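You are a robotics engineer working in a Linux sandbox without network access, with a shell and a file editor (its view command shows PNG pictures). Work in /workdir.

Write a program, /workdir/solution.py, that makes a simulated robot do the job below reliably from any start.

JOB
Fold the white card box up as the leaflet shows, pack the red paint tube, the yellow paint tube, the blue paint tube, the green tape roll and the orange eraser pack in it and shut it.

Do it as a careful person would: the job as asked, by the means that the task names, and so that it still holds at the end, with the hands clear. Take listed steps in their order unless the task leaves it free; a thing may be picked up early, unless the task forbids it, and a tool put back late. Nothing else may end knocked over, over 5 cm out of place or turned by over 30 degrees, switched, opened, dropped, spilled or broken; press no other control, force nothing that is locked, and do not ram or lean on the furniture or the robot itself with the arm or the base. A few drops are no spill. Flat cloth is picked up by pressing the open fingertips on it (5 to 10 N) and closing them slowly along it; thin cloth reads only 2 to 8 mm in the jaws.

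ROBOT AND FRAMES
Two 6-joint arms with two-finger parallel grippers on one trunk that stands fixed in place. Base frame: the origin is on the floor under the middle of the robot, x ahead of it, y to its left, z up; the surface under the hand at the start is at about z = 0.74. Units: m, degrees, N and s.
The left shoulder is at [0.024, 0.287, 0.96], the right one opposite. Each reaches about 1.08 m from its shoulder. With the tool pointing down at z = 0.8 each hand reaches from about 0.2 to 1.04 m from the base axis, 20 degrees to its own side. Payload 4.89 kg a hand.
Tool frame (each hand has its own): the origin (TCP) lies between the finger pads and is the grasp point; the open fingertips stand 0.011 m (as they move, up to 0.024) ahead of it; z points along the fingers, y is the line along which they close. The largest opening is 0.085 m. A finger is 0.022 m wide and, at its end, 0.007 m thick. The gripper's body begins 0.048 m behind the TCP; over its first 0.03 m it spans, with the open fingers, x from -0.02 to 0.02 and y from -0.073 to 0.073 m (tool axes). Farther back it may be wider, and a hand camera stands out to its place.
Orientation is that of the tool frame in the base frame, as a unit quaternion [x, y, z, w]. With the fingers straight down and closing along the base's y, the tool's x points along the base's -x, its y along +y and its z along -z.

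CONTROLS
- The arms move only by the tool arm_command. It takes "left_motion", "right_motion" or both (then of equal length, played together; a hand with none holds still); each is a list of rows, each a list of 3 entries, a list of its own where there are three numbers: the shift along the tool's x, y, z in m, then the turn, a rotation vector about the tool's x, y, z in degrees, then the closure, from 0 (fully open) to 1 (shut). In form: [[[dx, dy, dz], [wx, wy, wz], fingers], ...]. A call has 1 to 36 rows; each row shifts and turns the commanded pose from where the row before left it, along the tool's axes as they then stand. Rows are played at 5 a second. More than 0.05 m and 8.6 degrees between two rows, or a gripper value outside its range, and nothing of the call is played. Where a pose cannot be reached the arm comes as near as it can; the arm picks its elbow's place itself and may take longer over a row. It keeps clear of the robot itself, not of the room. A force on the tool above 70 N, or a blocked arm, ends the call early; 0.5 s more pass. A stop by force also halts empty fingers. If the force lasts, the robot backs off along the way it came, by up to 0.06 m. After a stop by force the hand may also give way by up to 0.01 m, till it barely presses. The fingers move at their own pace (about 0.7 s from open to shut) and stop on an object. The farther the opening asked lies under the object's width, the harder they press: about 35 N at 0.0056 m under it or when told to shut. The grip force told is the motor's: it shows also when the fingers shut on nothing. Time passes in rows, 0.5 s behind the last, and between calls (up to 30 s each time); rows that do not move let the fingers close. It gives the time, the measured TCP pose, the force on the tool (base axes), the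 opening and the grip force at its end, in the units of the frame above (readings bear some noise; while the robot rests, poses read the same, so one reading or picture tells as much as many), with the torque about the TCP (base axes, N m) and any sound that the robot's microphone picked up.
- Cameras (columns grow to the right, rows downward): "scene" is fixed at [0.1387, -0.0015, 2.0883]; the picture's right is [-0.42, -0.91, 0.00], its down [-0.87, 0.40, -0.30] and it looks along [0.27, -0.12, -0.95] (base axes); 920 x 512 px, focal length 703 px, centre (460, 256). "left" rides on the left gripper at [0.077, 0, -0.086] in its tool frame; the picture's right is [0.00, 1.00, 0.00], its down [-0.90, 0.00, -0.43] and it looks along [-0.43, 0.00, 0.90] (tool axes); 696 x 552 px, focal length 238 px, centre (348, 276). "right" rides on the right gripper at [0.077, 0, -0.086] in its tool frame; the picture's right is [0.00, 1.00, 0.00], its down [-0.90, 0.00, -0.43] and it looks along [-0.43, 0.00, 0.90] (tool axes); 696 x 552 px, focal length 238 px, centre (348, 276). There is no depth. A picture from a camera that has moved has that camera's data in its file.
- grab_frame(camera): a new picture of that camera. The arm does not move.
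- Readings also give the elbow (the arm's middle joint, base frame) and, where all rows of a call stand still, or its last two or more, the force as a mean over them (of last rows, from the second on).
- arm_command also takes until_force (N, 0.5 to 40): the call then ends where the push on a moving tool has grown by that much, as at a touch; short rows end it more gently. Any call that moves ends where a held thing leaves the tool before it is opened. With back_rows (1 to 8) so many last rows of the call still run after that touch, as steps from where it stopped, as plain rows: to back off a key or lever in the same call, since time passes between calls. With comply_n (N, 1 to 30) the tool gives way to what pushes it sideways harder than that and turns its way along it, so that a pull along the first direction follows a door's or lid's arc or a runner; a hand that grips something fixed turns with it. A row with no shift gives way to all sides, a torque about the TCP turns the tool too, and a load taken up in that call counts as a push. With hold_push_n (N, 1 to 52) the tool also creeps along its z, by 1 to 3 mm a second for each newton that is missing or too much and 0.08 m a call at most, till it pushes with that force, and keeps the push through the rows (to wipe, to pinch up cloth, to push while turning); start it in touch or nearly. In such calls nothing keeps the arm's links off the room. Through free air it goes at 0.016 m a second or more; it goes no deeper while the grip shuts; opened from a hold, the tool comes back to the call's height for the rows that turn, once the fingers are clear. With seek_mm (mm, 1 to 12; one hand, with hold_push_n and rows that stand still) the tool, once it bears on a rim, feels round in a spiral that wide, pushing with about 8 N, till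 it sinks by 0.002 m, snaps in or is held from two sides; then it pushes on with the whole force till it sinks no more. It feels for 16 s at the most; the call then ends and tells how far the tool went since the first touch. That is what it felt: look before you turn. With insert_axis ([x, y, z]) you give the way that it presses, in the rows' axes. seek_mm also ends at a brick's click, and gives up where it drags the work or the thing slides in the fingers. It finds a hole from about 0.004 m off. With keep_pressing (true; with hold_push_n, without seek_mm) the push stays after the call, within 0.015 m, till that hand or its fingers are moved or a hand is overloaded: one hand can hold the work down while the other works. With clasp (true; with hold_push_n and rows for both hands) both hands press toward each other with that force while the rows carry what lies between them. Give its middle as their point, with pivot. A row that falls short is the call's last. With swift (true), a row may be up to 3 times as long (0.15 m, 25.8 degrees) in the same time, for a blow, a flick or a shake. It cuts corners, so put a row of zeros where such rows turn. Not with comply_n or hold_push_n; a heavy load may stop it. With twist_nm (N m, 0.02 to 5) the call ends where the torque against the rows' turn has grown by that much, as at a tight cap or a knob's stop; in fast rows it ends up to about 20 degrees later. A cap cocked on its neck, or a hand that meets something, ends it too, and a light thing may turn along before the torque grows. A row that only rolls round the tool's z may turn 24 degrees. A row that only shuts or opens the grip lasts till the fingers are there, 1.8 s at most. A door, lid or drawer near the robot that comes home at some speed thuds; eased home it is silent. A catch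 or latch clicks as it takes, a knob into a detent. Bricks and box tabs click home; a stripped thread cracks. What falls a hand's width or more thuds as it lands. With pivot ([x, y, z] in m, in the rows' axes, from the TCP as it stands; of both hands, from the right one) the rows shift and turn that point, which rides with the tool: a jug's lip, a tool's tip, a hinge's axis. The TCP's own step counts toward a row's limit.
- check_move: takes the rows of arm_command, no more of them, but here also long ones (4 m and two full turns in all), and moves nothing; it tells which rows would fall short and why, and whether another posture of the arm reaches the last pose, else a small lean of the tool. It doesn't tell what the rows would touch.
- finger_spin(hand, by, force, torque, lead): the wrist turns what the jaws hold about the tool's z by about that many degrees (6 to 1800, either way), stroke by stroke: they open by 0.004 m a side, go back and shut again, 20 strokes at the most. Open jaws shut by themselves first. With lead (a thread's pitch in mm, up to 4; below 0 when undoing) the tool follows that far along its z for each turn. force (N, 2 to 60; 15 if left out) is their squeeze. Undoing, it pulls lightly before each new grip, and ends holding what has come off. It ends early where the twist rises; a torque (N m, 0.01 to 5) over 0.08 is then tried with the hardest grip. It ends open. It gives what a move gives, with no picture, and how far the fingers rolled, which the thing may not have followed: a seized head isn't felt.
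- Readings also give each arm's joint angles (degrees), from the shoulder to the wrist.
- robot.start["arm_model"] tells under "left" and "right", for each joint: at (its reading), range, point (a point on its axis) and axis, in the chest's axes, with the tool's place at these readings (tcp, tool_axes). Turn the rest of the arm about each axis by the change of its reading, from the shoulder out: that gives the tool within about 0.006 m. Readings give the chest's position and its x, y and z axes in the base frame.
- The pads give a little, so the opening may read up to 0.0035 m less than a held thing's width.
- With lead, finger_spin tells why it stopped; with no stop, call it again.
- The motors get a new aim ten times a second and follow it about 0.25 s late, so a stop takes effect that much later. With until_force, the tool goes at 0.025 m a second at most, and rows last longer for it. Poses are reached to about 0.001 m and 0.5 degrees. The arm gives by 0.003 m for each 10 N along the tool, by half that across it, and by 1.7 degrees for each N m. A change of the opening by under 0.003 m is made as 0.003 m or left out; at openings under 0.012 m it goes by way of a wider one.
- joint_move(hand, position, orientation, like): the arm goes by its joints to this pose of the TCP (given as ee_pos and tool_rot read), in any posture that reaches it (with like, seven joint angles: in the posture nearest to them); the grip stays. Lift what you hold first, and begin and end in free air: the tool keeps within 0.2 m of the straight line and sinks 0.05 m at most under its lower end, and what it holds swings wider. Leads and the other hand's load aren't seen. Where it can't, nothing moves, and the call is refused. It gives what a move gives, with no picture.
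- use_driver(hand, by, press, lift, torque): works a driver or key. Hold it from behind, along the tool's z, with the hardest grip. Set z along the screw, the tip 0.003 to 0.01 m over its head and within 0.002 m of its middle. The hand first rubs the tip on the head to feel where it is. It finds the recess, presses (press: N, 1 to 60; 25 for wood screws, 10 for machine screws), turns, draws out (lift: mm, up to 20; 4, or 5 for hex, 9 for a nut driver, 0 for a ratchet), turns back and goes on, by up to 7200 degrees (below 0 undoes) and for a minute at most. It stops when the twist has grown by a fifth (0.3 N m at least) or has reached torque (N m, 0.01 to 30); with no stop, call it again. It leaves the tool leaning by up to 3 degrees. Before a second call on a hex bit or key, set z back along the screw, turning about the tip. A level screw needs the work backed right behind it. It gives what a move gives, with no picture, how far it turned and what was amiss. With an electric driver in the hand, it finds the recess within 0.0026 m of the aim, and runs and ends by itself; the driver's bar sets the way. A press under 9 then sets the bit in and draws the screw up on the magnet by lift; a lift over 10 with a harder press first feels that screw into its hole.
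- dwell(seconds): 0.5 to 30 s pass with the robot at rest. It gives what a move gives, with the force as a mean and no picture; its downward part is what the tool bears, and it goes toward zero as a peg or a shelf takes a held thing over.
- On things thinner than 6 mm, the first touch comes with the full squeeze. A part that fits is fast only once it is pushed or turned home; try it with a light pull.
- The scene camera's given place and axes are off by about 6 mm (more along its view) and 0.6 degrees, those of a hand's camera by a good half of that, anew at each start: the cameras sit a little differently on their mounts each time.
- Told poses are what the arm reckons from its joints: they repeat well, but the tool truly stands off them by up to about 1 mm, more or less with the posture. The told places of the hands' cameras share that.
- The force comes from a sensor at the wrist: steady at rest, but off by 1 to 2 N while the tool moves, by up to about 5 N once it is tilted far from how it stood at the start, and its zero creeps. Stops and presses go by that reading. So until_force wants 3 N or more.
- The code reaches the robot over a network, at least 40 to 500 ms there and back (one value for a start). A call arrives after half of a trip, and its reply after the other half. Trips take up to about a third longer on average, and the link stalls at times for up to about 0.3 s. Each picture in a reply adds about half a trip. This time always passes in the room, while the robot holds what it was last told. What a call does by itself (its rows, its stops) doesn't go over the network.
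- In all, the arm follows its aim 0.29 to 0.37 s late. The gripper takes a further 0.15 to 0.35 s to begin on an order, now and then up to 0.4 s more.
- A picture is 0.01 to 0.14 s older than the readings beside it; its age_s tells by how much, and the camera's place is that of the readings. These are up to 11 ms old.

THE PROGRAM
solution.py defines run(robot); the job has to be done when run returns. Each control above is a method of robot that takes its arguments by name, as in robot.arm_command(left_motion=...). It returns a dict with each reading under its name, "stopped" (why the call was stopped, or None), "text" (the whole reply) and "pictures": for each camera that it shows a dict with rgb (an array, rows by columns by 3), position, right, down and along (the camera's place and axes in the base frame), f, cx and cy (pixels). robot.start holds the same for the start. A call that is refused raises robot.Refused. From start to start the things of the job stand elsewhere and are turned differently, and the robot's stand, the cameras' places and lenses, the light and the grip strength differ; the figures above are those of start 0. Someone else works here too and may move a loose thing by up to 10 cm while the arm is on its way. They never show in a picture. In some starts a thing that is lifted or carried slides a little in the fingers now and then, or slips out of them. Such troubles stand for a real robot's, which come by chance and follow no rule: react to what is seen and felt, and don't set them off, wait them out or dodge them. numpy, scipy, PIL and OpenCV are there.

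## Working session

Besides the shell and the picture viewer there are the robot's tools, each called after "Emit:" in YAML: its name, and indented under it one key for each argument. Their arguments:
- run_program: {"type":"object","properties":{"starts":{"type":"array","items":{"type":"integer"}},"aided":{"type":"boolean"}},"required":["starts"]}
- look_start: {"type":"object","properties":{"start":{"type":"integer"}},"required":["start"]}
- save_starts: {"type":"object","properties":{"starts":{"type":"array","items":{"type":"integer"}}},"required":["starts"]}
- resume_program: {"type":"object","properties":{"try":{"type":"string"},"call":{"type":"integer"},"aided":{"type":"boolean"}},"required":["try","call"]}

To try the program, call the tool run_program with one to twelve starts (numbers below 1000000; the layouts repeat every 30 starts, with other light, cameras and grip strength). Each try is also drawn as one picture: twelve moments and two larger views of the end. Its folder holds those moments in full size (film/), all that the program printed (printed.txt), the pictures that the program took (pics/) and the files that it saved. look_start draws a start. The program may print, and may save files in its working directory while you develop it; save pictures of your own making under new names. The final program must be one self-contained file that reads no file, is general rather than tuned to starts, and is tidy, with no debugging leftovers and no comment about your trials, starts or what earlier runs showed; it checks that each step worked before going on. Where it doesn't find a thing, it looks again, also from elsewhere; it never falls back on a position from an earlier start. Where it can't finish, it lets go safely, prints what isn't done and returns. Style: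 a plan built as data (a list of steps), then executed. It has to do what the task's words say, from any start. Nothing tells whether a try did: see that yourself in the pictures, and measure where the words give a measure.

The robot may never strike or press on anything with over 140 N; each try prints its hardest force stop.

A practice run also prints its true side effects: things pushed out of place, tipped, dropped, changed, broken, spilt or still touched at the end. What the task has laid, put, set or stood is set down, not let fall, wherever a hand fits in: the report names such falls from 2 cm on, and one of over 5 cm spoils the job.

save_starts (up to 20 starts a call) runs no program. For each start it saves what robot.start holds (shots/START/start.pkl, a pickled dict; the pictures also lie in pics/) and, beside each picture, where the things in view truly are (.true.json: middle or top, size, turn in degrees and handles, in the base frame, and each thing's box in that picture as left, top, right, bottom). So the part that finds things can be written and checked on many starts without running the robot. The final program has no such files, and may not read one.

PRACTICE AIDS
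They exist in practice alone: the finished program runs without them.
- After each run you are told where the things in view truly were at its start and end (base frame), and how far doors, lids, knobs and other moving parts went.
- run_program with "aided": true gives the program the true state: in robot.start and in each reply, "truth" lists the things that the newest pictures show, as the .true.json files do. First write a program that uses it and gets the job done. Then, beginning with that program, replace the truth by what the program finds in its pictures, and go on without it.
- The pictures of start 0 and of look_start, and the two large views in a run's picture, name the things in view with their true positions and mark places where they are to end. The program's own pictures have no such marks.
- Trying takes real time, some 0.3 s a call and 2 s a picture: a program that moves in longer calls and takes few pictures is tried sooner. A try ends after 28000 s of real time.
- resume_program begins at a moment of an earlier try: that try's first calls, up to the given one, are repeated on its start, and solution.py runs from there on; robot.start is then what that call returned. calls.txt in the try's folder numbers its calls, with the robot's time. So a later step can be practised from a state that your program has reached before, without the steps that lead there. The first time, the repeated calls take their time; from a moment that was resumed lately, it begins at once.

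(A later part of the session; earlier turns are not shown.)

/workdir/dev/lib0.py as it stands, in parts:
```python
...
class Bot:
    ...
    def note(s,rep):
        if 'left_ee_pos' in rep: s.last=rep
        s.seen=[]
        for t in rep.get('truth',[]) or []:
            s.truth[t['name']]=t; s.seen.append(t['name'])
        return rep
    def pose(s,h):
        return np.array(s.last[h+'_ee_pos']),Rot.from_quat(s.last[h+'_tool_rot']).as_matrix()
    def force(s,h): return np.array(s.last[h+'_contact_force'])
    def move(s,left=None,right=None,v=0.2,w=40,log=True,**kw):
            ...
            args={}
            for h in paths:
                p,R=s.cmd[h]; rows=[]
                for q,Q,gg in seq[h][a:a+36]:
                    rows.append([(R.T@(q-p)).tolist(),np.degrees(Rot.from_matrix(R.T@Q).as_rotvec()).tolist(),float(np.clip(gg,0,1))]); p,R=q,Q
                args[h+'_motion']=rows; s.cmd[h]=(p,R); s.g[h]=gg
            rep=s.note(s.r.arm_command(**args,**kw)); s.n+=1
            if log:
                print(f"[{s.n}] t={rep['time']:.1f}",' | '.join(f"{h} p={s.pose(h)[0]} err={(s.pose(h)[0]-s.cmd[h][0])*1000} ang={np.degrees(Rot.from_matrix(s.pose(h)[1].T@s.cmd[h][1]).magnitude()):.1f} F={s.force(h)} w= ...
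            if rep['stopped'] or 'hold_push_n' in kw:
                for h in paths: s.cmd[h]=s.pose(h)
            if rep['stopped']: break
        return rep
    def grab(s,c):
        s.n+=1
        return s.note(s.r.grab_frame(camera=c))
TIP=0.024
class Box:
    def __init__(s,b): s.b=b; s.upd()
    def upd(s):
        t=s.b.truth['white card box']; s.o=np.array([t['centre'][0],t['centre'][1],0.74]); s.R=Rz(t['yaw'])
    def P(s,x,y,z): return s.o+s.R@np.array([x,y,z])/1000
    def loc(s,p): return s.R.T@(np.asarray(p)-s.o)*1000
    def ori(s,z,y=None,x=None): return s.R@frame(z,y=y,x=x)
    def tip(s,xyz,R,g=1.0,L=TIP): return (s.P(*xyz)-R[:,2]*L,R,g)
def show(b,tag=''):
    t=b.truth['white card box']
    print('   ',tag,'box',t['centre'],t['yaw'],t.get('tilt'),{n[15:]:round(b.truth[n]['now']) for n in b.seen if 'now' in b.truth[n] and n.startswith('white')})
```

View /workdir/runs/004_start8/film.png

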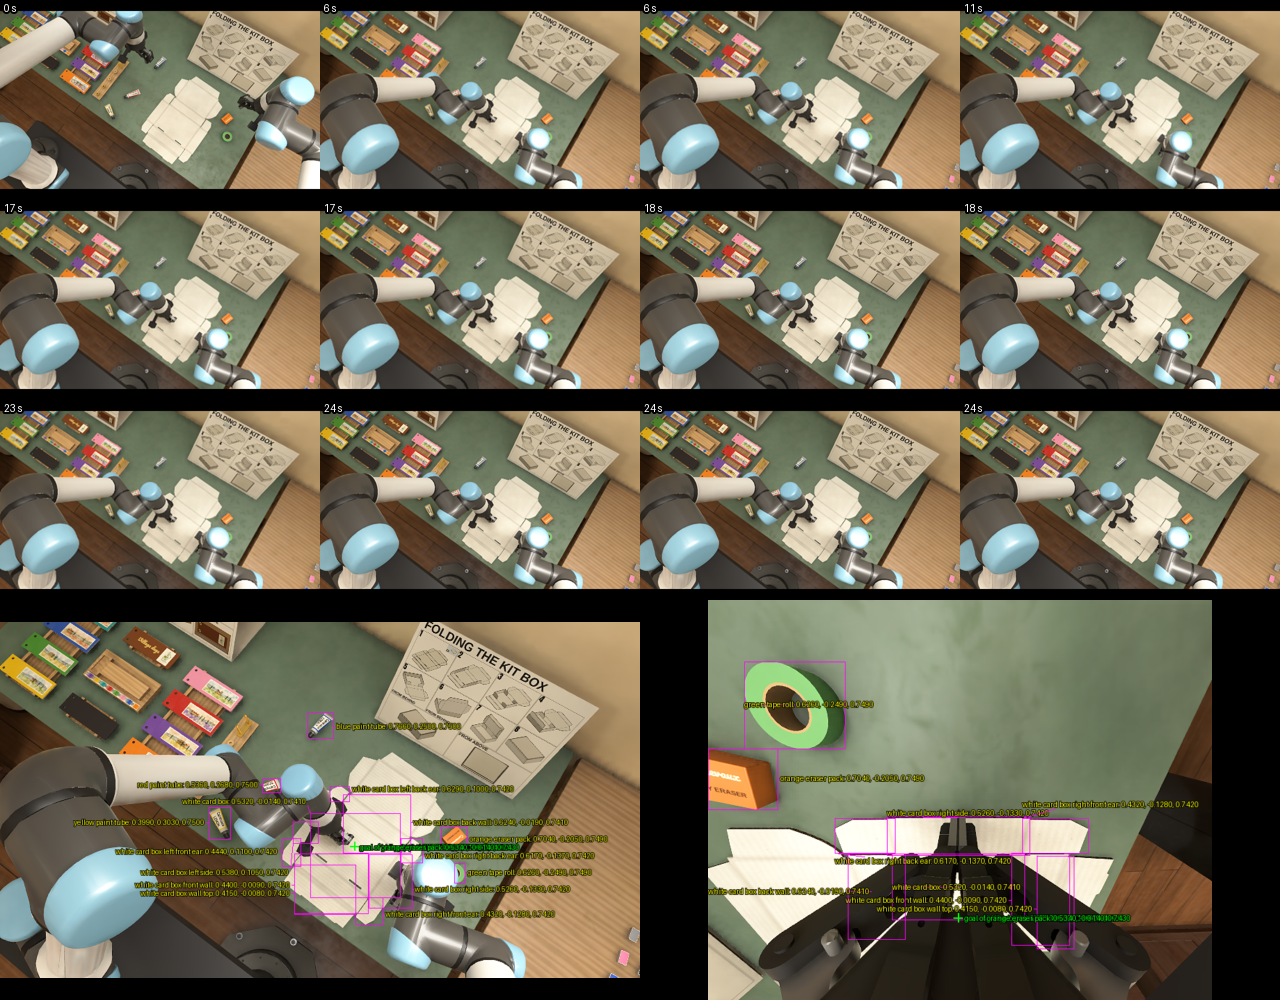

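View /workdir/pics/m.png

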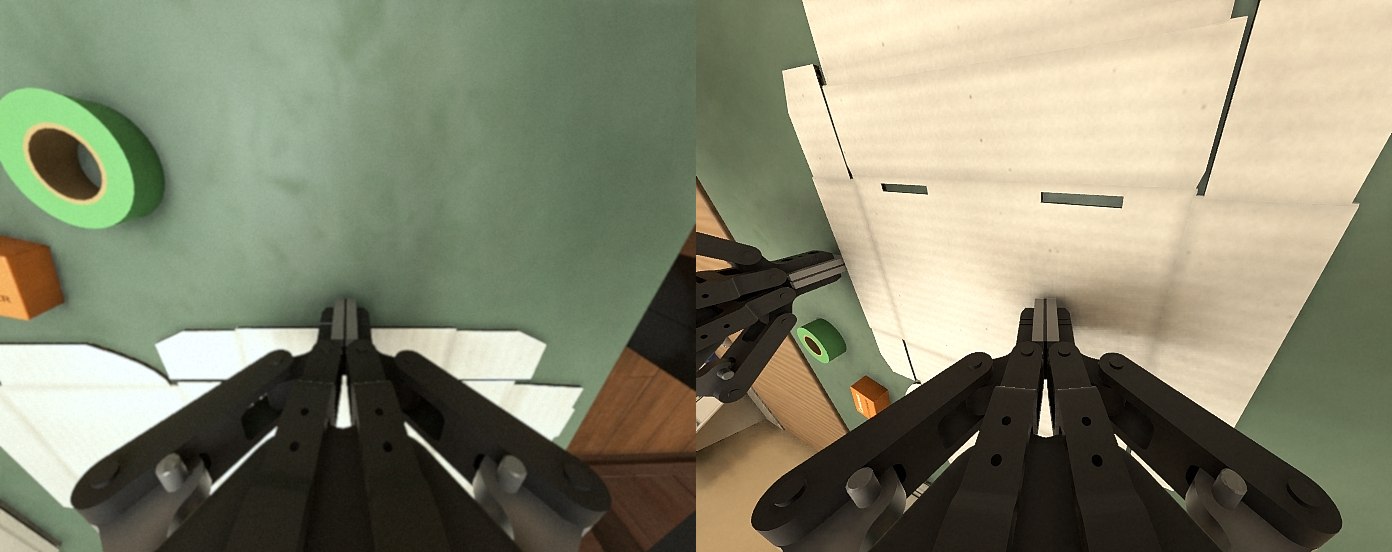

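```bash
cd /workdir/dev; python3 - <<'E'
s=open('lib0.py').read()
s=s.replace("""print(f"[{s.n}] t={rep['time']:.1f}",' | '.join(f"{h} p={s.pose(h)[0]} err={(s.pose(h)[0]-s.cmd[h][0])*1000} ang={np.degrees(Rot.from_matrix(s.pose(h)[1].T@s.cmd[h][1]).magnitude()):.1f} F={s.force(h)} w={rep[h+'_width']}" for h in paths),rep['stopped'] or '')""",
"""print(f"[{s.n}] t={rep['time']:.0f}",' | '.join(s.desc(h) for h in paths),(rep['stopped'] or '')[:70])""")
s=s.replace("    def grab(s,c):","""    def desc(s,h):
        X=s.X; p,R=s.pose(h); f=lambda v:'('+' '.join(f'{a:.1f}' for a in v)+')'
        return f"{h[0]} tip{f(X.loc(p+R[:,2]*TIP))} e{f(X.R.T@(p-s.cmd[h][0])*1000)} F{f(X.R.T@s.force(h))} w{s.last[h+'_width']*1000:.0f}"
    def wait(s,t=0.5):
        s.n+=1; return s.note(s.r.dwell(seconds=t))
    def grab(s,c):""")
s=s.replace("s.b=b; s.upd()","s.b=b; b.X=s; s.upd()")
s=s.replace("""{n[15:]:round(b.truth[n]['now']) for n in b.seen if 'now' in b.truth[n] and n.startswith('white')})""","""' '.join(''.join(w[0] for w in n[15:].split())+'=%.0f'%b.truth[n]['now'] for n in sorted(b.seen) if 'now' in b.truth[n] and n.startswith('white') and abs(b.truth[n]['now'])>0.5))""")
open('lib0.py','w').write(s)
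E
cat > e2.py <<'E'
def run(robot):
    b=Bot(robot); X=Box(b)
    RL=X.ori([0.4,0,-1],y=[-1,0,0]); RR=X.ori([0,0,-1],x=[1,0,0])
    b.move(left=[X.tip((-20,0,80),RL),X.tip((-20,0,10),RL)],right=[X.tip((157,0,60),RR),X.tip((157,0,4),RR)])
    b.move(left=[X.tip((-20,0,-1),RL)],v=0.02)
    z=0.6
    b.move(right=[X.tip((157,0,z),RR)])
    b.move(right=[X.tip((145,0,z),RR)],until_force=4,v=0.005)
    p=X.loc(b.pose('right')[0]+RR[:,2]*TIP)
    b.move(right=[X.tip((p[0]-1,0,z),RR)])
    b.grab('right'); b.grab('left');b.grab('scene'); show(b)
    for a in (3,6,10,15,20,25,30):
        b.move(right=[X.tip((p[0]-1-45*(1-np.cos(np.radians(a))),0,z+45*np.sin(np.radians(a))),RR)],v=0.02)
        show(b,a)
    b.grab('right'); b.grab('left');b.grab('scene'); show(b)
E
cat lib0.py e2.py > ../solution.py
```

```text
(no output)
```

Emit:
run_program:
  starts: [8]
  aided: true

```text
start 8: the program ran to its end; ended at 16 s after 18 calls; force stops 0; side effects: kit box is still touched; picture: runs/005_start8/film.png
truly, at the start (base frame, m): white card box middle [0.532, -0.016, 0.741], turned -93.0 degrees; red paint tube middle [0.536, 0.268, 0.75], turned 150.0 degrees; white card box inside top [0.533, -0.016, 0.743], turned -93.0 degrees; yellow paint tube middle [0.399, 0.303, 0.75], turned -117.0 degrees; blue paint tube middle [0.766, 0.25, 0.75], turned 175.0 degrees; green tape roll middle [0.626, -0.249, 0.749], turned -163.0 degrees; orange eraser pack middle [0.704, -0.205, 0.749], turned 163.0 degrees; brass post bar middle [0.642, 0.412, 0.778], turned -90.0 degrees; leather washer middle [0.585, 0.412, 0.758], turned 90.0 degrees; white card box right lid wing middle [0.707, -0.134, 0.741], turned to 0.0 degrees (shut 90.0, open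 0.0); white card box right back ear middle [0.617, -0.14, 0.741], turned to 0.0 degrees (shut 90.0, open 0.0); leather washer middle [0.535, 0.412, 0.758], turned 90.0 degrees; fittings board middle [0.545, 0.412, 0.749], turned -90.0 degrees; white card box left back ear middle [0.629, 0.098, 0.741], turned to 0.0 degrees (shut 90.0, open 0.0); brass thumb nut middle [0.485, 0.412, 0.754], turned 90.0 degrees; white card box left side middle [0.538, 0.103, 0.741], turned to 0.0 degrees (shut 90.0, open 0.0)
truly, at the end (base frame, m): white card box middle [0.532, -0.016, 0.741], turned -93.0 degrees; red paint tube middle [0.536, 0.268, 0.75], turned 150.0 degrees; white card box inside top [0.534, -0.016, 0.743], turned -93.0 degrees; yellow paint tube middle [0.399, 0.303, 0.75], turned -117.0 degrees; blue paint tube middle [0.766, 0.25, 0.75], turned 175.0 degrees; green tape roll middle [0.626, -0.249, 0.749], turned -163.0 degrees; orange eraser pack middle [0.704, -0.205, 0.749], turned 163.0 degrees; white card box right side middle [0.526, -0.135, 0.742], turned to 1.2 degrees (shut 90.0, open 0.0); white card box left side middle [0.538, 0.103, 0.742], turned to 0.0 degrees (shut 90.0, open 0.0); white card box back wall middle [0.624, -0.02, 0.741], turned to -0.0 degrees (shut 90.0, open 0.0); white card box front wall middle [0.44, -0.011, 0.742], turned to 0.0 degrees (shut 90.0, open 0.0); white card box right back ear middle [0.617, -0.139, 0.742], turned to 0.0 degrees (shut 90.0, open 0.0); white card box right front ear middle [0.432, -0.13, 0.742], turned to 0.0 degrees (shut 90.0, open 0.0); white card box wall top middle [0.414, -0.01, 0.742], turned to -0.0 degrees (shut 90.0, open 0.0); white card box left back ear middle [0.629, 0.099,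 0.742], turned to 0.0 degrees (shut 90.0, open 0.0); white card box left front ear middle [0.444, 0.108, 0.742], turned to 0.0 degrees (shut 90.0, open 0.0)
truly, parts that move: white card box right lid wing turns from 90 (shut) to 0 (open) degrees: 0 at the start, 0 to 0 on the way, 0 at the end; white card box right back ear turns from 90 (shut) to 0 (open) degrees: 0 at the start, 0 to 0 on the way, 0 at the end; white card box left back ear turns from 90 (shut) to 0 (open) degrees: 0 at the start, 0 to 0 on the way, 0 at the end; white card box left side turns from 90 (shut) to 0 (open) degrees: 0 at the start, 0 to 0 on the way, 0 at the end; white card box right side turns from 90 (shut) to 0 (open) degrees: 0 at the start, 0 to 1.2 on the way, 1.2 at the end; white card box front wall turns from 90 (shut) to 0 (open) degrees: -0 at the start, -0 to -0 on the way, 0 at the end; white card box back wall turns from 90 (shut) to 0 (open) degrees: -0 at the start, -0 to -0 on the way, -0 at the end; white card box right front ear turns from 90 (shut) to 0 (open) degrees: -0 at the start, -0 to -0 on the way, 0 at the end
[1] t=3 l tip(-20.1 -0.1 9.9) e(-0.0 -0.1 -0.1) F(-0.2 0.6 0.5) w0 | r tip(157.4 -0.1 3.7) e(0.3 -0.1 -0.3) F(-0.2 0.3 -0.1) w0 
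[2] t=5 l tip(-20.2 0.1 3.8) e(-0.2 -0.0 4.8) F(-1.8 -2.9 11.9) w0 
[3] t=6 r tip(157.0 0.0 0.4) e(-0.1 0.0 -0.2) F(-0.3 0.1 -0.1) w0 
[4] t=8 r tip(152.4 -0.1 0.4) e(7.3 -0.1 -0.2) F(0.3 0.2 0.1) w0 stopped in row 8 (right hand): the force on the tool changed by as muc
[5] t=9 r tip(151.6 0.2 0.8) e(0.2 0.1 0.2) F(2.9 0.8 0.4) w0 
     box [0.532, -0.016, 0.741] -93.0 0 
[9] t=10 r tip(151.9 0.1 2.6) e(0.5 0.1 -0.4) F(0.9 0.0 -0.3) w0 
    3 box [0.532, -0.016, 0.741] -93.0 0 rs=1
[10] t=11 r tip(151.6 0.1 4.7) e(0.4 0.1 -0.6) F(0.1 0.1 -0.4) w0 
    6 box [0.532, -0.016, 0.741] -93.0 0 rs=1
[11] t=12 r tip(150.6 0.2 7.9) e(-0.1 0.2 -0.5) F(0.3 0.6 -0.7) w0 
    10 box [0.532, -0.016, 0.741] -93.0 0 rs=1
[12] t=13 r tip(150.1 0.4 12.2) e(0.4 0.5 -0.0) F(0.2 0.3 -0.6) w0 
    15 box [0.532, -0.016, 0.741] -93.0 0 rs=1
[13] t=14 r tip(148.7 0.2 15.4) e(0.2 0.3 -0.6) F(0.2 0.2 -0.8) w0 
    20 box [0.532, -0.016, 0.741] -93.0 0 rs=1
[14] t=15 r tip(147.1 0.4 19.4) e(0.1 0.5 -0.2) F(0.3 0.1 -0.5) w0 
    25 box [0.532, -0.016, 0.741] -93.0 0 rs=1
[15] t=16 r tip(145.8 0.1 22.7) e(0.6 0.1 -0.4) F(0.4 0.1 -0.2) w0 
    30 box [0.532, -0.016, 0.741] -93.0 0 rs=1
     box [0.532, -0.016, 0.741] -93.0 0 rs=1
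```

```bash
cd /workdir/dev; cat > e2.py <<'E'
def run(robot):
    b=Bot(robot); X=Box(b)
    RL=X.ori([0.4,0,-1],y=[-1,0,0]); RR=X.ori([0,0,-1],x=[1,0,0])
    b.move(left=[X.tip((-20,0,80),RL),X.tip((-20,0,10),RL)],right=[X.tip((157,0,60),RR),X.tip((157,0,4),RR)])
    b.move(left=[X.tip((-20,0,-6),RL)],v=0.02)
    z=0.2
    b.move(right=[X.tip((157,0,z),RR)])
    x=152.5-3
    b.move(right=[X.tip((x,0,z),RR)],v=0.01)
    b.grab('right'); b.grab('left'); show(b)
    for a in (2,4,6,10,15,20,25,30):
        b.move(right=[X.tip((x-45*(1-np.cos(np.radians(a))),0,z+45*np.sin(np.radians(a))),RR)],v=0.02)
        show(b,a)
    b.move(right=[X.tip((165,0,20),RR)],v=0.02);show(b)
    b.wait(3); show(b)
E
cat lib0.py e2.py > ../solution.py
```

```text
(no output)
```

Emit:
run_program:
  starts: [8]
  aided: true

```text
start 8: the program ran to its end; ended at 21 s after 16 calls; force stops 0; side effects: kit box is still touched; picture: runs/006_start8/film.png
truly, at the start (base frame, m): white card box middle [0.532, -0.016, 0.741], turned -93.0 degrees; red paint tube middle [0.536, 0.268, 0.75], turned 150.0 degrees; white card box inside top [0.533, -0.016, 0.743], turned -93.0 degrees; yellow paint tube middle [0.399, 0.303, 0.75], turned -117.0 degrees; blue paint tube middle [0.766, 0.25, 0.75], turned 175.0 degrees; green tape roll middle [0.626, -0.249, 0.749], turned -163.0 degrees; orange eraser pack middle [0.704, -0.205, 0.749], turned 163.0 degrees; brass post bar middle [0.642, 0.412, 0.778], turned -90.0 degrees; leather washer middle [0.585, 0.412, 0.758], turned 90.0 degrees; white card box right lid wing middle [0.707, -0.134, 0.741], turned to 0.0 degrees (shut 90.0, open 0.0); white card box right back ear middle [0.617, -0.14, 0.741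], turned to 0.0 degrees (shut 90.0, open 0.0); leather washer middle [0.535, 0.412, 0.758], turned 90.0 degrees; fittings board middle [0.545, 0.412, 0.749], turned -90.0 degrees; white card box left back ear middle [0.629, 0.098, 0.741], turned to 0.0 degrees (shut 90.0, open 0.0); brass thumb nut middle [0.485, 0.412, 0.754], turned 90.0 degrees; white card box left side middle [0.538, 0.103, 0.741], turned to 0.0 degrees (shut 90.0, open 0.0)
truly, at the end (base frame, m): white card box middle [0.532, -0.016, 0.741], turned -93.0 degrees; red paint tube middle [0.536, 0.268, 0.75], turned 150.0 degrees; white card box inside top [0.534, -0.016, 0.743], turned -93.0 degrees; yellow paint tube middle [0.399, 0.303, 0.75], turned -117.0 degrees; blue paint tube middle [0.766, 0.25, 0.75], turned 175.0 degrees; green tape roll middle [0.626, -0.249, 0.749], turned -163.0 degrees; orange eraser pack middle [0.704, -0.205, 0.749], turned 163.0 degrees; white card box right side middle [0.526, -0.135, 0.741], turned to 0.0 degrees (shut 90.0, open 0.0); white card box left side middle [0.538, 0.103, 0.741], turned to 0.0 degrees (shut 90.0, open 0.0); white card box back wall middle [0.624, -0.021, 0.741], turned to 0.0 degrees (shut 90.0, open 0.0); white card box front wall middle [0.441, -0.011, 0.741], turned to -0.0 degrees (shut 90.0, open 0.0); white card box right back ear middle [0.617, -0.14, 0.742], turned to 0.0 degrees (shut 90.0, open 0.0); white card box right front ear middle [0.432, -0.13, 0.742], turned to 0.0 degrees (shut 90.0, open 0.0); white card box wall top middle [0.415, -0.01, 0.742], turned to -0.0 degrees (shut 90.0, open 0.0); white card box left back ear middle [0.629, 0.098, 0.741], turned to 0.0 degrees (shut 90.0, open 0.0); white card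 box left front ear middle [0.444, 0.107, 0.742], turned to -0.0 degrees (shut 90.0, open 0.0)
truly, parts that move: white card box right lid wing turns from 90 (shut) to 0 (open) degrees: 0 at the start, 0 to 0 on the way, 0 at the end; white card box right back ear turns from 90 (shut) to 0 (open) degrees: 0 at the start, 0 to 0 on the way, 0 at the end; white card box left back ear turns from 90 (shut) to 0 (open) degrees: 0 at the start, 0 to 0 on the way, 0 at the end; white card box left side turns from 90 (shut) to 0 (open) degrees: 0 at the start, 0 to 0 on the way, 0 at the end; white card box right side turns from 90 (shut) to 0 (open) degrees: 0 at the start, 0 to 8.8 on the way, 0 at the end; white card box back wall turns from 90 (shut) to 0 (open) degrees: -0 at the start, -0 to -0 on the way, 0 at the end; white card box front wall turns from 90 (shut) to 0 (open) degrees: -0 at the start, -0 to -0 on the way, -0 at the end; white card box right front ear turns from 90 (shut) to 0 (open) degrees: -0 at the start, -0 to -0 on the way, 0 at the end
[1] t=3 l tip(-19.8 -0.0 9.8) e(0.2 0.1 -0.2) F(0.2 0.0 1.1) w0 | r tip(157.3 -0.2 3.9) e(0.2 -0.2 -0.1) F(-0.1 0.4 0.0) w0 
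[2] t=5 l tip(-20.2 -0.1 3.4) e(-0.3 -0.0 9.3) F(-2.8 -6.1 23.7) w0 
[3] t=6 r tip(156.9 -0.3 0.2) e(-0.2 -0.3 0.0) F(-0.1 0.1 0.0) w0 
[4] t=7 r tip(152.7 -0.1 0.1) e(2.9 -0.1 -0.1) F(9.1 -0.4 0.1) w0 
     box [0.532, -0.016, 0.741] -93.0 0 
[7] t=8 r tip(152.4 0.1 0.9) e(2.6 0.1 -0.9) F(9.3 0.1 -0.7) w0 
    2 box [0.532, -0.016, 0.741] -93.0 0 rs=1
[8] t=9 r tip(152.4 0.2 2.8) e(2.6 0.2 -0.5) F(11.3 1.8 -1.3) w0 
    4 box [0.532, -0.016, 0.741] -93.0 0 rs=3
[9] t=10 r tip(152.1 0.2 4.2) e(2.5 0.1 -0.7) F(9.2 0.6 -1.9) w0 
    6 box [0.532, -0.016, 0.741] -93.0 0 rs=5
[10] t=11 r tip(151.7 0.1 6.9) e(2.5 0.0 -1.1) F(10.0 2.3 -2.3) w0 
    10 box [0.532, -0.016, 0.741] -93.0 0 rs=9
[11] t=12 r tip(147.5 -0.7 11.5) e(-0.6 -0.8 -0.3) F(0.2 0.2 -0.5) w0 
    15 box [0.532, -0.016, 0.741] -93.0 0 
[12] t=13 r tip(146.9 -0.3 16.0) e(0.0 -0.3 0.4) F(0.4 0.2 -0.7) w0 
    20 box [0.532, -0.016, 0.741] -93.0 0 
[13] t=14 r tip(145.4 -0.5 19.2) e(0.0 -0.5 -0.0) F(0.1 -0.1 -0.6) w0 
    25 box [0.532, -0.016, 0.741] -93.0 0 
[14] t=15 r tip(143.6 -0.2 22.5) e(0.0 -0.2 -0.2) F(-0.0 0.4 -0.4) w0 
    30 box [0.532, -0.016, 0.741] -93.0 0 
[15] t=17 r tip(164.7 -0.2 20.2) e(-0.4 -0.3 0.2) F(0.1 0.4 -0.4) w0 
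     box [0.532, -0.016, 0.741] -93.0 0 
     box [0.532, -0.016, 0.741] -93.0 0
```

```bash
cd /workdir/dev; cat >> lib0.py <<'E'
def at(X,xyz,R,off=(0,0,24),g=1.0): return (X.P(*xyz)-R@np.array(off)/1000,R,g)
def sd(a): return np.sin(np.radians(a))
def cd(a): return np.cos(np.radians(a))
E
cat > e2.py <<'E'
def run(robot):
    b=Bot(robot); X=Box(b)
    RL=X.ori([0.6,0,-1],y=[-1,0,0])
    RR=lambda f:X.ori([-sd(f),0,-cd(f)],x=[-1,0,0])
    C=(11,0,24)
    b.move(left=[X.tip((-20,0,80),RL),X.tip((-20,0,10),RL)],right=[at(X,(146,0,100),RR(0),C),at(X,(146,0,4),RR(0),C)])
    b.move(left=[X.tip((-20,0,-6),RL)],v=0.02)
    z=0.0
    b.move(right=[at(X,(146,0,z),RR(0),C)])
    def arc(a,r,n=-1.5): return (96.5+r*cd(a)-n*sd(a),0,1.5+r*sd(a)+n*cd(a))
    b.move(right=[at(X,arc(0,42),RR(0),C)],v=0.01)
    b.grab('right'); b.grab('left'); show(b)
    for a in (3,6,10,15,20,25):
        b.move(right=[at(X,arc(a,42),RR(2*a),C)],v=0.02)
        show(b,a)
    b.grab('right'); b.grab('left')
    b.move(right=[at(X,arc(30,30),RR(50),C)],v=0.02);show(b)
    for a in (30,45,60,75,90,105,120,135):
        b.move(right=[at(X,arc(k,30),RR(50),C) for k in np.linspace(a-25,a,6)],v=0.05);show(b,a)
        b.move(right=[at(X,arc(k,30),RR(50),C) for k in np.linspace(a,max(a-50,15),6)],v=0.05,log=False);show(b,'released')
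    b.grab('right'); b.grab('left')
    b.wait(10); show(b)
E
cat lib0.py e2.py > ../solution.py
```

```text
(no output)
```

Emit:
run_program:
  starts: [8]
  aided: true

```text
start 8: the program ran to its end; ended at 60 s after 34 calls; force stops 0; side effects: kit box is still touched; picture: runs/007_start8/film.png
truly, at the start (base frame, m): white card box middle [0.532, -0.016, 0.741], turned -93.0 degrees; red paint tube middle [0.536, 0.268, 0.75], turned 150.0 degrees; white card box inside top [0.533, -0.016, 0.743], turned -93.0 degrees; yellow paint tube middle [0.399, 0.303, 0.75], turned -117.0 degrees; blue paint tube middle [0.766, 0.25, 0.75], turned 175.0 degrees; green tape roll middle [0.626, -0.249, 0.749], turned -163.0 degrees; orange eraser pack middle [0.704, -0.205, 0.749], turned 163.0 degrees; brass post bar middle [0.642, 0.412, 0.778], turned -90.0 degrees; leather washer middle [0.585, 0.412, 0.758], turned 90.0 degrees; white card box right lid wing middle [0.707, -0.134, 0.741], turned to 0.0 degrees (shut 90.0, open 0.0); white card box right back ear middle [0.617, -0.14, 0.741], turned to 0.0 degrees (shut 90.0, open 0.0); leather washer middle [0.535, 0.412, 0.758], turned 90.0 degrees; fittings board middle [0.545, 0.412, 0.749], turned -90.0 degrees; white card box left back ear middle [0.629, 0.098, 0.741], turned to 0.0 degrees (shut 90.0, open 0.0); brass thumb nut middle [0.485, 0.412, 0.754], turned 90.0 degrees; white card box left side middle [0.538, 0.103, 0.741], turned to 0.0 degrees (shut 90.0, open 0.0)
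truly, at the end (base frame, m): white card box middle [0.533, -0.016, 0.741], turned -93.0 degrees; red paint tube middle [0.536, 0.268, 0.75], turned 150.0 degrees; white card box inside top [0.535, -0.016, 0.743], turned -93.0 degrees; yellow paint tube middle [0.399, 0.303, 0.75], turned -117.0 degrees; blue paint tube middle [0.766, 0.25, 0.75], turned 175.0 degrees; green tape roll middle [0.626, -0.249, 0.749], turned -163.0 degrees; orange eraser pack middle [0.704, -0.205, 0.749], turned 163.0 degrees; white card box right side middle [0.527, -0.135, 0.742], turned to 2.1 degrees (shut 90.0, open 0.0); white card box left side middle [0.539, 0.103, 0.742], turned to 0.0 degrees (shut 90.0, open 0.0); white card box right back ear middle [0.618, -0.139, 0.743], turned to 0.6 degrees (shut 90.0, open 0.0); white card box right front ear middle [0.433, -0.13, 0.743], turned to 0.6 degrees (shut 90.0, open 0.0); white card box front wall middle [0.441, -0.011, 0.742], turned to 0.0 degrees (shut 90.0, open 0.0); white card box back wall middle [0.625, -0.021, 0.741], turned to 0.0 degrees (shut 90.0, open 0.0); white card box wall top middle [0.416, -0.009, 0.742], turned to -0.0 degrees (shut 90.0, open 0.0); white card box left back ear middle [0.63, 0.098, 0.742], turned to 0.0 degrees (shut 90.0, open 0.0); white card box left front ear middle [0.445, 0.108, 0.742], turned to 0.0 degrees (shut 90.0, open 0.0)
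truly, parts that move: white card box right lid wing turns from 90 (shut) to 0 (open) degrees: 0 at the start, 0 to 0 on the way, 0 at the end; white card box right back ear turns from 90 (shut) to 0 (open) degrees: 0 at the start, 0 to 0.6 on the way, 0.6 at the end; white card box left back ear turns from 90 (shut) to 0 (open) degrees: 0 at the start, 0 to 0 on the way, 0 at the end; white card box left side turns from 90 (shut) to 0 (open) degrees: 0 at the start, 0 to 0 on the way, 0 at the end; white card box right side turns from 90 (shut) to 0 (open) degrees: 0 at the start, -0.1 to 15 on the way, 2.1 at the end; white card box back wall turns from 90 (shut) to 0 (open) degrees: -0 at the start, -0 to -0 on the way, 0 at the end; white card box front wall turns from 90 (shut) to 0 (open) degrees: -0 at the start, -0 to -0 on the way, 0 at the end; white card box right front ear turns from 90 (shut) to 0 (open) degrees: -0 at the start, -0 to 0.6 on the way, 0.6 at the end
24.7) w0 
[3] t=6 r tip(157.0 -0.7 0.4) e(-0.0 -0.7 0.4) F(-0.3 -0.0 0.1) w0 
[4] t=8 r tip(152.6 0.0 0.4) e(2.8 -0.0 0.4) F(10.8 0.3 2.1) w0 
     box [0.532, -0.016, 0.741] -93.0 0 
[7] t=9 r tip(152.2 0.3 1.0) e(2.5 0.2 -0.0) F(8.2 0.8 -0.8) w0 
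    3 box [0.532, -0.016, 0.741] -93.0 0 rs=2
[8] t=10 r tip(151.8 0.2 2.1) e(2.4 0.2 0.0) F(8.9 0.6 0.5) w0 
    6 box [0.532, -0.016, 0.741] -93.0 0 rs=5
[9] t=11 r tip(150.9 0.4 3.6) e(2.2 0.4 0.1) F(7.6 1.4 -0.2) w0 
    10 box [0.532, -0.016, 0.741] -93.0 0 rs=8
[10] t=12 r tip(149.4 0.2 5.3) e(2.2 0.1 -0.0) F(7.6 1.5 -0.9) w0 
    15 box [0.532, -0.016, 0.741] -93.0 0 rs=12
[11] t=13 r tip(147.3 0.3 6.9) e(2.2 0.2 -0.3) F(7.8 -0.2 -0.4) w0 
    20 box [0.532, -0.016, 0.741] -93.0 0 rs=15
[12] t=14 r tip(141.9 0.1 9.3) e(-0.3 0.1 -0.2) F(0.4 -0.6 -0.1) w0 
    25 box [0.532, -0.016, 0.741] -93.0 0 rs=2
[15] t=16 r tip(135.5 -0.0 8.3) e(5.0 -0.1 1.7) F(15.4 -1.2 4.4) w0 
     box [0.532, -0.015, 0.741] -93.0 0 
[16] t=18 r tip(135.3 0.0 8.3) e(4.9 0.0 1.7) F(15.5 -0.7 4.5) w0 
    30 box [0.533, -0.015, 0.741] -93.0 0 
    released box [0.533, -0.015, 0.741] -93.0 0 
[18] t=22 r tip(125.4 -0.0 12.9) e(-0.4 0.0 -0.4) F(0.5 -1.1 0.0) w0 
    45 box [0.533, -0.015, 0.741] -93.0 0 rs=2
    released box [0.533, -0.015, 0.741] -93.0 0 
[20] t=26 r tip(119.7 -0.4 17.7) e(-0.1 -0.4 -0.6) F(0.3 -0.7 -0.1) w0 
    60 box [0.533, -0.015, 0.741] -93.0 0 rs=2
    released box [0.533, -0.015, 0.741] -93.0 0 rbe=1 rfe=1
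[22] t=30 r tip(112.6 -0.2 21.5) e(-0.2 -0.2 -0.2) F(0.3 -0.7 -0.4) w0 
    75 box [0.533, -0.015, 0.741] -93.0 0 rbe=1 rfe=1 rs=2
    released box [0.533, -0.015, 0.741] -93.0 0 rbe=1 rfe=1
[24] t=34 r tip(104.0 -0.1 22.2) e(-1.1 -0.1 -0.9) F(0.5 -0.6 0.2) w0 
    90 box [0.533, -0.015, 0.741] -93.0 0 rbe=1 rfe=1 rs=2
    released box [0.533, -0.015, 0.741] -93.0 0 rbe=1 rfe=1
[26] t=39 r tip(96.4 -0.3 22.5) e(-0.9 -0.3 0.0) F(0.6 -0.7 0.2) w0 
    105 box [0.533, -0.015, 0.741] -93.0 0 rbe=1 rfe=1 rs=2
    released box [0.533, -0.015, 0.741] -93.0 0 rbe=1 rfe=1 rs=2
[28] t=43 r tip(89.8 -0.4 19.8) e(-0.1 -0.4 -0.0) F(0.1 -0.5 0.5) w0 
    120 box [0.533, -0.015, 0.741] -93.0 0 rbe=1 rfe=1 rs=2
    released box [0.533, -0.015, 0.741] -93.0 0 rbe=1 rfe=1 rs=2
[30] t=47 r tip(82.7 -0.0 14.8) e(-0.7 -0.0 -0.6) F(0.2 -0.6 0.5) w0 
    135 box [0.533, -0.016, 0.741] -93.0 0 rbe=1 rfe=1 rs=2
    released box [0.533, -0.016, 0.741] -93.0 0 rbe=1 rfe=1 rs=2
     box [0.533, -0.016, 0.741] -93.0 0 rbe=1 rfe=1 rs=2
```

```bash
cd /workdir/dev; cat > e2.py <<'E'
def run(robot):
    b=Bot(robot); X=Box(b)
    RL=X.ori([0.6,0,-1],y=[-1,0,0])
    RR=lambda f:X.ori([-sd(f),0,-cd(f)],x=[-1,0,0])
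    C=(11,0,24)
    ang=lambda:b.truth['white card box right side']['now']
    b.move(left=[X.tip((-20,0,80),RL),X.tip((-20,0,10),RL)],right=[at(X,(146,0,100),RR(0),C),at(X,(146,0,4),RR(0),C)],log=False)
    b.move(left=[X.tip((-20,0,-6),RL)],v=0.02,log=False)
    b.grab('right'); b.grab('left')
    def arc(a,r,n=-1.5): return (96.5+r*cd(a)-n*sd(a),0,1.5+r*sd(a)+n*cd(a))
    for top in (12,24,36):
        b.move(right=[at(X,(146,0,3),RR(0),C),at(X,(146,0,0),RR(0),C),at(X,arc(0,42),RR(0),C)],v=0.02,log=False)
        print('start',ang())
        for a in range(6,top+1,6):
            b.move(right=[at(X,arc(a-3,42),RR(a-3),C),at(X,arc(a,42),RR(a),C)],v=0.02)
            print('    ',a,ang())
        if top<36:
            b.move(right=[at(X,arc(a,42),RR(a),C) for a in np.linspace(top,3,4)]+[at(X,arc(3,48),RR(0),C)],v=0.02,log=False)
            print('rest',ang())
    if ang()<20: return
    b.move(right=[at(X,arc(36,42),RR(55),C),at(X,arc(40,30),RR(55),C)],v=0.02);show(b)
    for a in (45,60,75,90,105,120,135):
        b.move(right=[at(X,arc(k,30),RR(55),C) for k in np.linspace(a-20,a,6)],v=0.05);print(a,ang())
        b.move(right=[at(X,arc(k,30),RR(55),C) for k in np.linspace(a,max(a-60,30),6)],v=0.05,log=False);print('   released',ang())
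    b.grab('right'); b.grab('left')
    b.wait(10); show(b)
E
cat lib0.py e2.py > ../solution.py
```

```text
(no output)
```

Emit:
run_program:
  starts: [8]
  aided: true

```text
start 8: the program ran to its end; ended at 69 s after 39 calls; force stops 0; side effects: kit box is still touched; kit box right side is still touched; picture: runs/008_start8/film.png
truly, at the start (base frame, m): white card box middle [0.532, -0.016, 0.741], turned -93.0 degrees; red paint tube middle [0.536, 0.268, 0.75], turned 150.0 degrees; white card box inside top [0.533, -0.016, 0.743], turned -93.0 degrees; yellow paint tube middle [0.399, 0.303, 0.75], turned -117.0 degrees; blue paint tube middle [0.766, 0.25, 0.75], turned 175.0 degrees; green tape roll middle [0.626, -0.249, 0.749], turned -163.0 degrees; orange eraser pack middle [0.704, -0.205, 0.749], turned 163.0 degrees; brass post bar middle [0.642, 0.412, 0.778], turned -90.0 degrees; leather washer middle [0.585, 0.412, 0.758], turned 90.0 degrees; white card box right lid wing middle [0.707, -0.134, 0.741], turned to 0.0 degrees (shut 90.0, open 0.0); white card box right back ear middle [0.617, -0.14, 0.741], turned to 0.0 degrees (shut 90.0, open 0.0); leather washer middle [0.535, 0.412, 0.758], turned 90.0 degrees; fittings board middle [0.545, 0.412, 0.749], turned -90.0 degrees; white card box left back ear middle [0.629, 0.098, 0.741], turned to 0.0 degrees (shut 90.0, open 0.0); brass thumb nut middle [0.485, 0.412, 0.754], turned 90.0 degrees; white card box left side middle [0.538, 0.103, 0.741], turned to 0.0 degrees (shut 90.0, open 0.0)
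truly, at the end (base frame, m): white card box middle [0.533, -0.016, 0.741], turned -93.0 degrees; red paint tube middle [0.536, 0.268, 0.75], turned 150.0 degrees; white card box inside top [0.535, -0.016, 0.743], turned -93.0 degrees; yellow paint tube middle [0.399, 0.303, 0.75], turned -117.0 degrees; blue paint tube middle [0.766, 0.25, 0.75], turned 175.0 degrees; green tape roll middle [0.626, -0.249, 0.749], turned -163.0 degrees; orange eraser pack middle [0.704, -0.205, 0.749], turned 163.0 degrees; white card box right side middle [0.528, -0.118, 0.763], turned to 74.3 degrees (shut 90.0, open 0.0); white card box left side middle [0.539, 0.103, 0.741], turned to 0.0 degrees (shut 90.0, open 0.0); white card box right front ear middle [0.434, -0.114, 0.763], turned to 0.0 degrees (shut 90.0, open 0.0); white card box right back ear middle [0.619, -0.123, 0.763], turned to 0.0 degrees (shut 90.0, open 0.0); white card box front wall middle [0.441, -0.011, 0.741], turned to -0.0 degrees (shut 90.0, open 0.0); white card box back wall middle [0.625, -0.02, 0.741], turned to 0.0 degrees (shut 90.0, open 0.0); white card box wall top middle [0.416, -0.01, 0.742], turned to -0.0 degrees (shut 90.0, open 0.0); white card box left back ear middle [0.63, 0.098, 0.741], turned to 0.0 degrees (shut 90.0, open 0.0); white card box left front ear middle [0.445, 0.108, 0.742], turned to -0.0 degrees (shut 90.0, open 0.0)
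truly, parts that move: white card box right lid wing turns from 90 (shut) to 0 (open) degrees: 0 at the start, 0 to 0 on the way, 0 at the end; white card box right back ear turns from 90 (shut) to 0 (open) degrees: 0 at the start, 0 to 0 on the way, 0 at the end; white card box left back ear turns from 90 (shut) to 0 (open) degrees: 0 at the start, 0 to 0 on the way, 0 at the end; white card box left side turns from 90 (shut) to 0 (open) degrees: 0 at the start, 0 to 0 on the way, 0 at the end; white card box right side turns from 90 (shut) to 0 (open) degrees: 0 at the start, 0 to 126 on the way, 74.3 at the end; white card box back wall turns from 90 (shut) to 0 (open) degrees: -0 at the start, -0 to -0 on the way, 0 at the end; white card box front wall turns from 90 (shut) to 0 (open) degrees: -0 at the start, -0 to -0 on the way, -0 at the end; white card box right front ear turns from 90 (shut) to 0 (open) degrees: -0 at the start, -0 to -0 on the way, 0 at the end
start -0.0
[6] t=8 r tip(151.9 0.1 2.4) e(2.2 0.1 -0.8) F(10.1 0.6 -1.3) w0 
     6 4.0
[7] t=9 r tip(151.3 0.2 6.0) e(2.4 0.2 -0.5) F(9.5 0.3 -1.5) w0 
     12 9.7
rest 1.3
start 0.8
[10] t=14 r tip(151.6 -0.0 2.1) e(2.0 -0.0 -1.1) F(7.4 1.0 -2.1) w0 
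     6 4.9
[11] t=15 r tip(151.1 0.1 5.4) e(2.3 0.1 -1.1) F(6.4 -0.1 -2.1) w0 
     12 10.5
[12] t=16 r tip(149.8 -0.2 8.8) e(2.2 -0.3 -0.8) F(7.9 -0.8 -3.0) w0 
     18 16.4
[13] t=17 r tip(147.9 0.2 12.2) e(2.1 0.2 -0.5) F(7.8 0.1 -1.8) w0 
     24 22.4
rest 4.3
start 4.6
[16] t=22 r tip(151.5 -0.2 2.8) e(2.0 -0.3 -0.4) F(5.1 1.5 -0.8) w0 
     6 9.1
[17] t=23 r tip(150.0 -0.4 6.3) e(1.3 -0.4 -0.2) F(4.2 0.7 -1.5) w0 
     12 14.9
[18] t=24 r tip(148.3 -0.2 8.9) e(0.8 -0.3 -0.7) F(3.3 1.0 -2.7) w0 
     18 19.5
[19] t=25 r tip(146.3 -0.3 12.1) e(0.7 -0.2 -0.7) F(3.7 1.0 -3.2) w0 
     24 25.0
[20] t=27 r tip(144.1 -0.1 14.8) e(0.9 -0.1 -0.9) F(2.5 -1.5 -3.1) w0 
     30 29.8
[21] t=28 r tip(140.9 -0.2 18.2) e(0.6 -0.2 -0.2) F(3.3 -1.7 -2.1) w0 
     36 35.7
[22] t=30 r tip(128.6 -0.3 10.3) e(1.9 -0.2 -0.4) F(5.0 -0.6 -1.8) w0 
     box [0.533, -0.016, 0.741] -93.0 0 rs=37
[23] t=32 r tip(127.0 -0.2 12.3) e(2.0 -0.1 -0.4) F(5.8 -0.5 -2.2) w0 
45 41.0
   released 34.7
[25] t=36 r tip(121.0 0.1 17.3) e(1.9 0.2 -0.4) F(6.1 -0.8 -0.9) w0 
60 55.7
   released 35.5
[27] t=40 r tip(113.9 -0.2 20.6) e(1.9 -0.1 -0.4) F(5.5 -1.5 0.2) w0 
75 70.2
   released 35.2
[29] t=44 r tip(105.7 -0.3 22.4) e(1.4 -0.2 -0.1) F(4.7 -1.3 -0.8) w0 
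90 86.0
   released 42.0
[31] t=48 r tip(98.4 -0.0 22.0) e(1.9 -0.0 0.2) F(4.8 -0.1 0.4) w0 
105 100.4
   released 50.0
[33] t=52 r tip(90.7 0.0 19.9) e(1.6 0.1 0.6) F(4.5 -1.6 1.1) w0 
120 115.8
   released 58.5
[35] t=57 r tip(86.2 0.0 17.2) e(3.5 0.0 2.5) F(9.5 -0.9 7.8) w0 
135 126.0
   released 74.3
     box [0.533, -0.016, 0.741] -93.0 0 rs=74
```

```bash
cd /workdir/dev; cat > e2.py <<'E'
def run(robot):
    b=Bot(robot); X=Box(b)
    RL=X.ori([0.6,0,-1],y=[-1,0,0])
    RR=lambda f:X.ori([-sd(f),0,-cd(f)],x=[-1,0,0])
    C=(11,0,24)
    ang=lambda:b.truth['white card box right side']['now']
    b.move(left=[X.tip((-40,0,80),RL),X.tip((-40,0,10),RL)],right=[at(X,(146,0,100),RR(0),C),at(X,(146,0,4),RR(0),C)],log=False)
    b.move(left=[X.tip((-40,0,-6),RL)],v=0.02,log=False)
    b.grab('right'); b.grab('left')
    def arc(a,r,n=-1.5): return (96.5+r*cd(a)-n*sd(a),0,1.5+r*sd(a)+n*cd(a))
    for top in (12,36):
        b.move(right=[at(X,(146,0,3),RR(0),C),at(X,(146,0,0),RR(0),C),at(X,arc(0,42),RR(0),C)],v=0.02,log=False)
        b.move(right=[at(X,arc(a,42),RR(a),C) for a in range(3,top+1,3)],v=0.02,log=False)
        print('top',ang())
        if top<36:
            b.move(right=[at(X,arc(a,42),RR(a),C) for a in np.linspace(top,3,4)]+[at(X,arc(3,48),RR(0),C)],v=0.02,log=False)
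    if ang()<20: return
    b.move(right=[at(X,arc(36,42),RR(55),C),at(X,arc(40,35),RR(55),C)],v=0.02,log=False)
    P=lambda k:at(X,arc(k,35),RR(min(55,160-k)),C)
    lo=35
    for a,hold in ((90,0),(90,0),(90,10),(110,0),(130,0),(150,0),(165,0),(165,0),(165,10)):
        b.move(right=[P(k) for k in np.arange(lo,a+1,5)],v=0.05);print(a,ang(),end=' ')
        if hold: b.wait(hold)
        lo=max(a-85,25)
        b.move(right=[P(k) for k in np.arange(a,lo-1,-5)],v=0.05,log=False);print('   released',lo,ang())
    b.grab('right'); b.grab('left')
    b.wait(20); show(b)
E
cat lib0.py e2.py > ../solution.py
```

```text
(no output)
```

Emit:
run_program:
  starts: [8]
  aided: true

```text
start 8: the program ran to its end; ended at 134 s after 33 calls; force stops 0; side effects: kit box is still touched; picture: runs/009_start8/film.png
truly, at the start (base frame, m): white card box middle [0.532, -0.016, 0.741], turned -93.0 degrees; red paint tube middle [0.536, 0.268, 0.75], turned 150.0 degrees; white card box inside top [0.533, -0.016, 0.743], turned -93.0 degrees; yellow paint tube middle [0.399, 0.303, 0.75], turned -117.0 degrees; blue paint tube middle [0.766, 0.25, 0.75], turned 175.0 degrees; green tape roll middle [0.626, -0.249, 0.749], turned -163.0 degrees; orange eraser pack middle [0.704, -0.205, 0.749], turned 163.0 degrees; brass post bar middle [0.642, 0.412, 0.778], turned -90.0 degrees; leather washer middle [0.585, 0.412, 0.758], turned 90.0 degrees; white card box right lid wing middle [0.707, -0.134, 0.741], turned to 0.0 degrees (shut 90.0, open 0.0); white card box right back ear middle [0.617, -0.14, 0.741], turned to 0.0 degrees (shut 90.0, open 0.0); leather washer middle [0.535, 0.412, 0.758], turned 90.0 degrees; fittings board middle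 [0.545, 0.412, 0.749], turned -90.0 degrees; white card box left back ear middle [0.629, 0.098, 0.741], turned to 0.0 degrees (shut 90.0, open 0.0); brass thumb nut middle [0.485, 0.412, 0.754], turned 90.0 degrees; white card box left side middle [0.538, 0.103, 0.741], turned to 0.0 degrees (shut 90.0, open 0.0)
truly, at the end (base frame, m): white card box middle [0.533, -0.016, 0.741], turned -93.0 degrees; red paint tube middle [0.536, 0.268, 0.75], turned 150.0 degrees; white card box inside top [0.535, -0.016, 0.743], turned -93.0 degrees; yellow paint tube middle [0.399, 0.303, 0.75], turned -117.0 degrees; blue paint tube middle [0.766, 0.25, 0.75], turned 175.0 degrees; green tape roll middle [0.626, -0.249, 0.749], turned -163.0 degrees; orange eraser pack middle [0.704, -0.205, 0.749], turned 163.0 degrees; white card box right side middle [0.529, -0.111, 0.764], turned to 94.6 degrees (shut 90.0, open 0.0); white card box left side middle [0.539, 0.103, 0.741], turned to 0.0 degrees (shut 90.0, open 0.0); white card box right front ear middle [0.441, -0.125, 0.765], turned to -40.3 degrees (shut 90.0, open 0.0); white card box right back ear middle [0.613, -0.131, 0.765], turned to -40.3 degrees (shut 90.0, open 0.0); white card box back wall middle [0.625, -0.02, 0.741], turned to 0.0 degrees (shut 90.0, open 0.0); white card box front wall middle [0.442, -0.012, 0.742], turned to -0.0 degrees (shut 90.0, open 0.0); white card box left back ear middle [0.63, 0.098, 0.742], turned to 0.0 degrees (shut 90.0, open 0.0); white card box left front ear middle [0.445, 0.107, 0.742], turned to -0.0 degrees (shut 90.0, open 0.0); white card box wall top middle [0.416, -0.01, 0.742], turned to -0.0 degrees (shut 90.0, open 0.0)
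truly, parts that move: white card box right lid wing turns from 90 (shut) to 0 (open) degrees: 0 at the start, 0 to 0 on the way, 0 at the end; white card box right back ear turns from 90 (shut) to 0 (open) degrees: 0 at the start, -71.2 to 0 on the way, -40.3 at the end; white card box left back ear turns from 90 (shut) to 0 (open) degrees: 0 at the start, 0 to 0 on the way, 0 at the end; white card box left side turns from 90 (shut) to 0 (open) degrees: 0 at the start, 0 to 0 on the way, 0 at the end; white card box right side turns from 90 (shut) to 0 (open) degrees: 0 at the start, 0 to 158.4 on the way, 94.6 at the end; white card box right front ear turns from 90 (shut) to 0 (open) degrees: -0 at the start, -71.2 to -0 on the way, -40.3 at the end; white card box back wall turns from 90 (shut) to 0 (open) degrees: -0 at the start, -0 to -0 on the way, 0 at the end; white card box front wall turns from 90 (shut) to 0 (open) degrees: -0 at the start, -0 to -0 on the way, -0 at the end
top 10.3
top 34.3
[11] t=20 r tip(105.2 -0.2 27.7) e(0.9 -0.2 0.1) F(4.2 -2.1 0.7) w0 
90 87.3    released 25 43.1
[13] t=27 r tip(105.4 -0.1 27.5) e(1.1 -0.1 0.0) F(3.7 -2.2 -0.4) w0 
90 87.3    released 25 45.6
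[15] t=34 r tip(104.8 -0.3 27.5) e(0.5 -0.3 0.0) F(3.9 -1.9 -0.6) w0 
90 88.4    released 25 51.1
[18] t=53 r tip(93.9 -0.0 26.9) e(1.0 -0.1 0.4) F(3.8 -0.1 -0.5) w0 
110 107.6    released 25 56.3
[20] t=62 r tip(84.8 -0.1 24.5) e(0.2 -0.1 0.7) F(2.7 -1.8 1.5) w0 
130 128.4    released 45 65.6
[22] t=72 r tip(79.5 -0.2 21.7) e(1.7 -0.2 3.3) F(9.5 -1.3 7.4) w0 
150 142.4    released 65 75.7
[24] t=81 r tip(75.8 -0.2 19.6) e(1.6 -0.3 6.6) F(13.1 -2.9 14.8) w0 
165 152.7    released 80 84.5
[26] t=90 r tip(73.8 0.1 17.2) e(-0.5 0.0 4.2) F(7.8 -0.6 6.8) w0 
165 157.8    released 80 88.0
[28] t=98 r tip(72.9 0.2 17.4) e(-1.4 0.1 4.4) F(6.3 -0.8 8.3) w0 
165 157.9    released 80 94.6
     box [0.533, -0.016, 0.741] -93.0 0 rbe=-40 rfe=-40 rs=95
```

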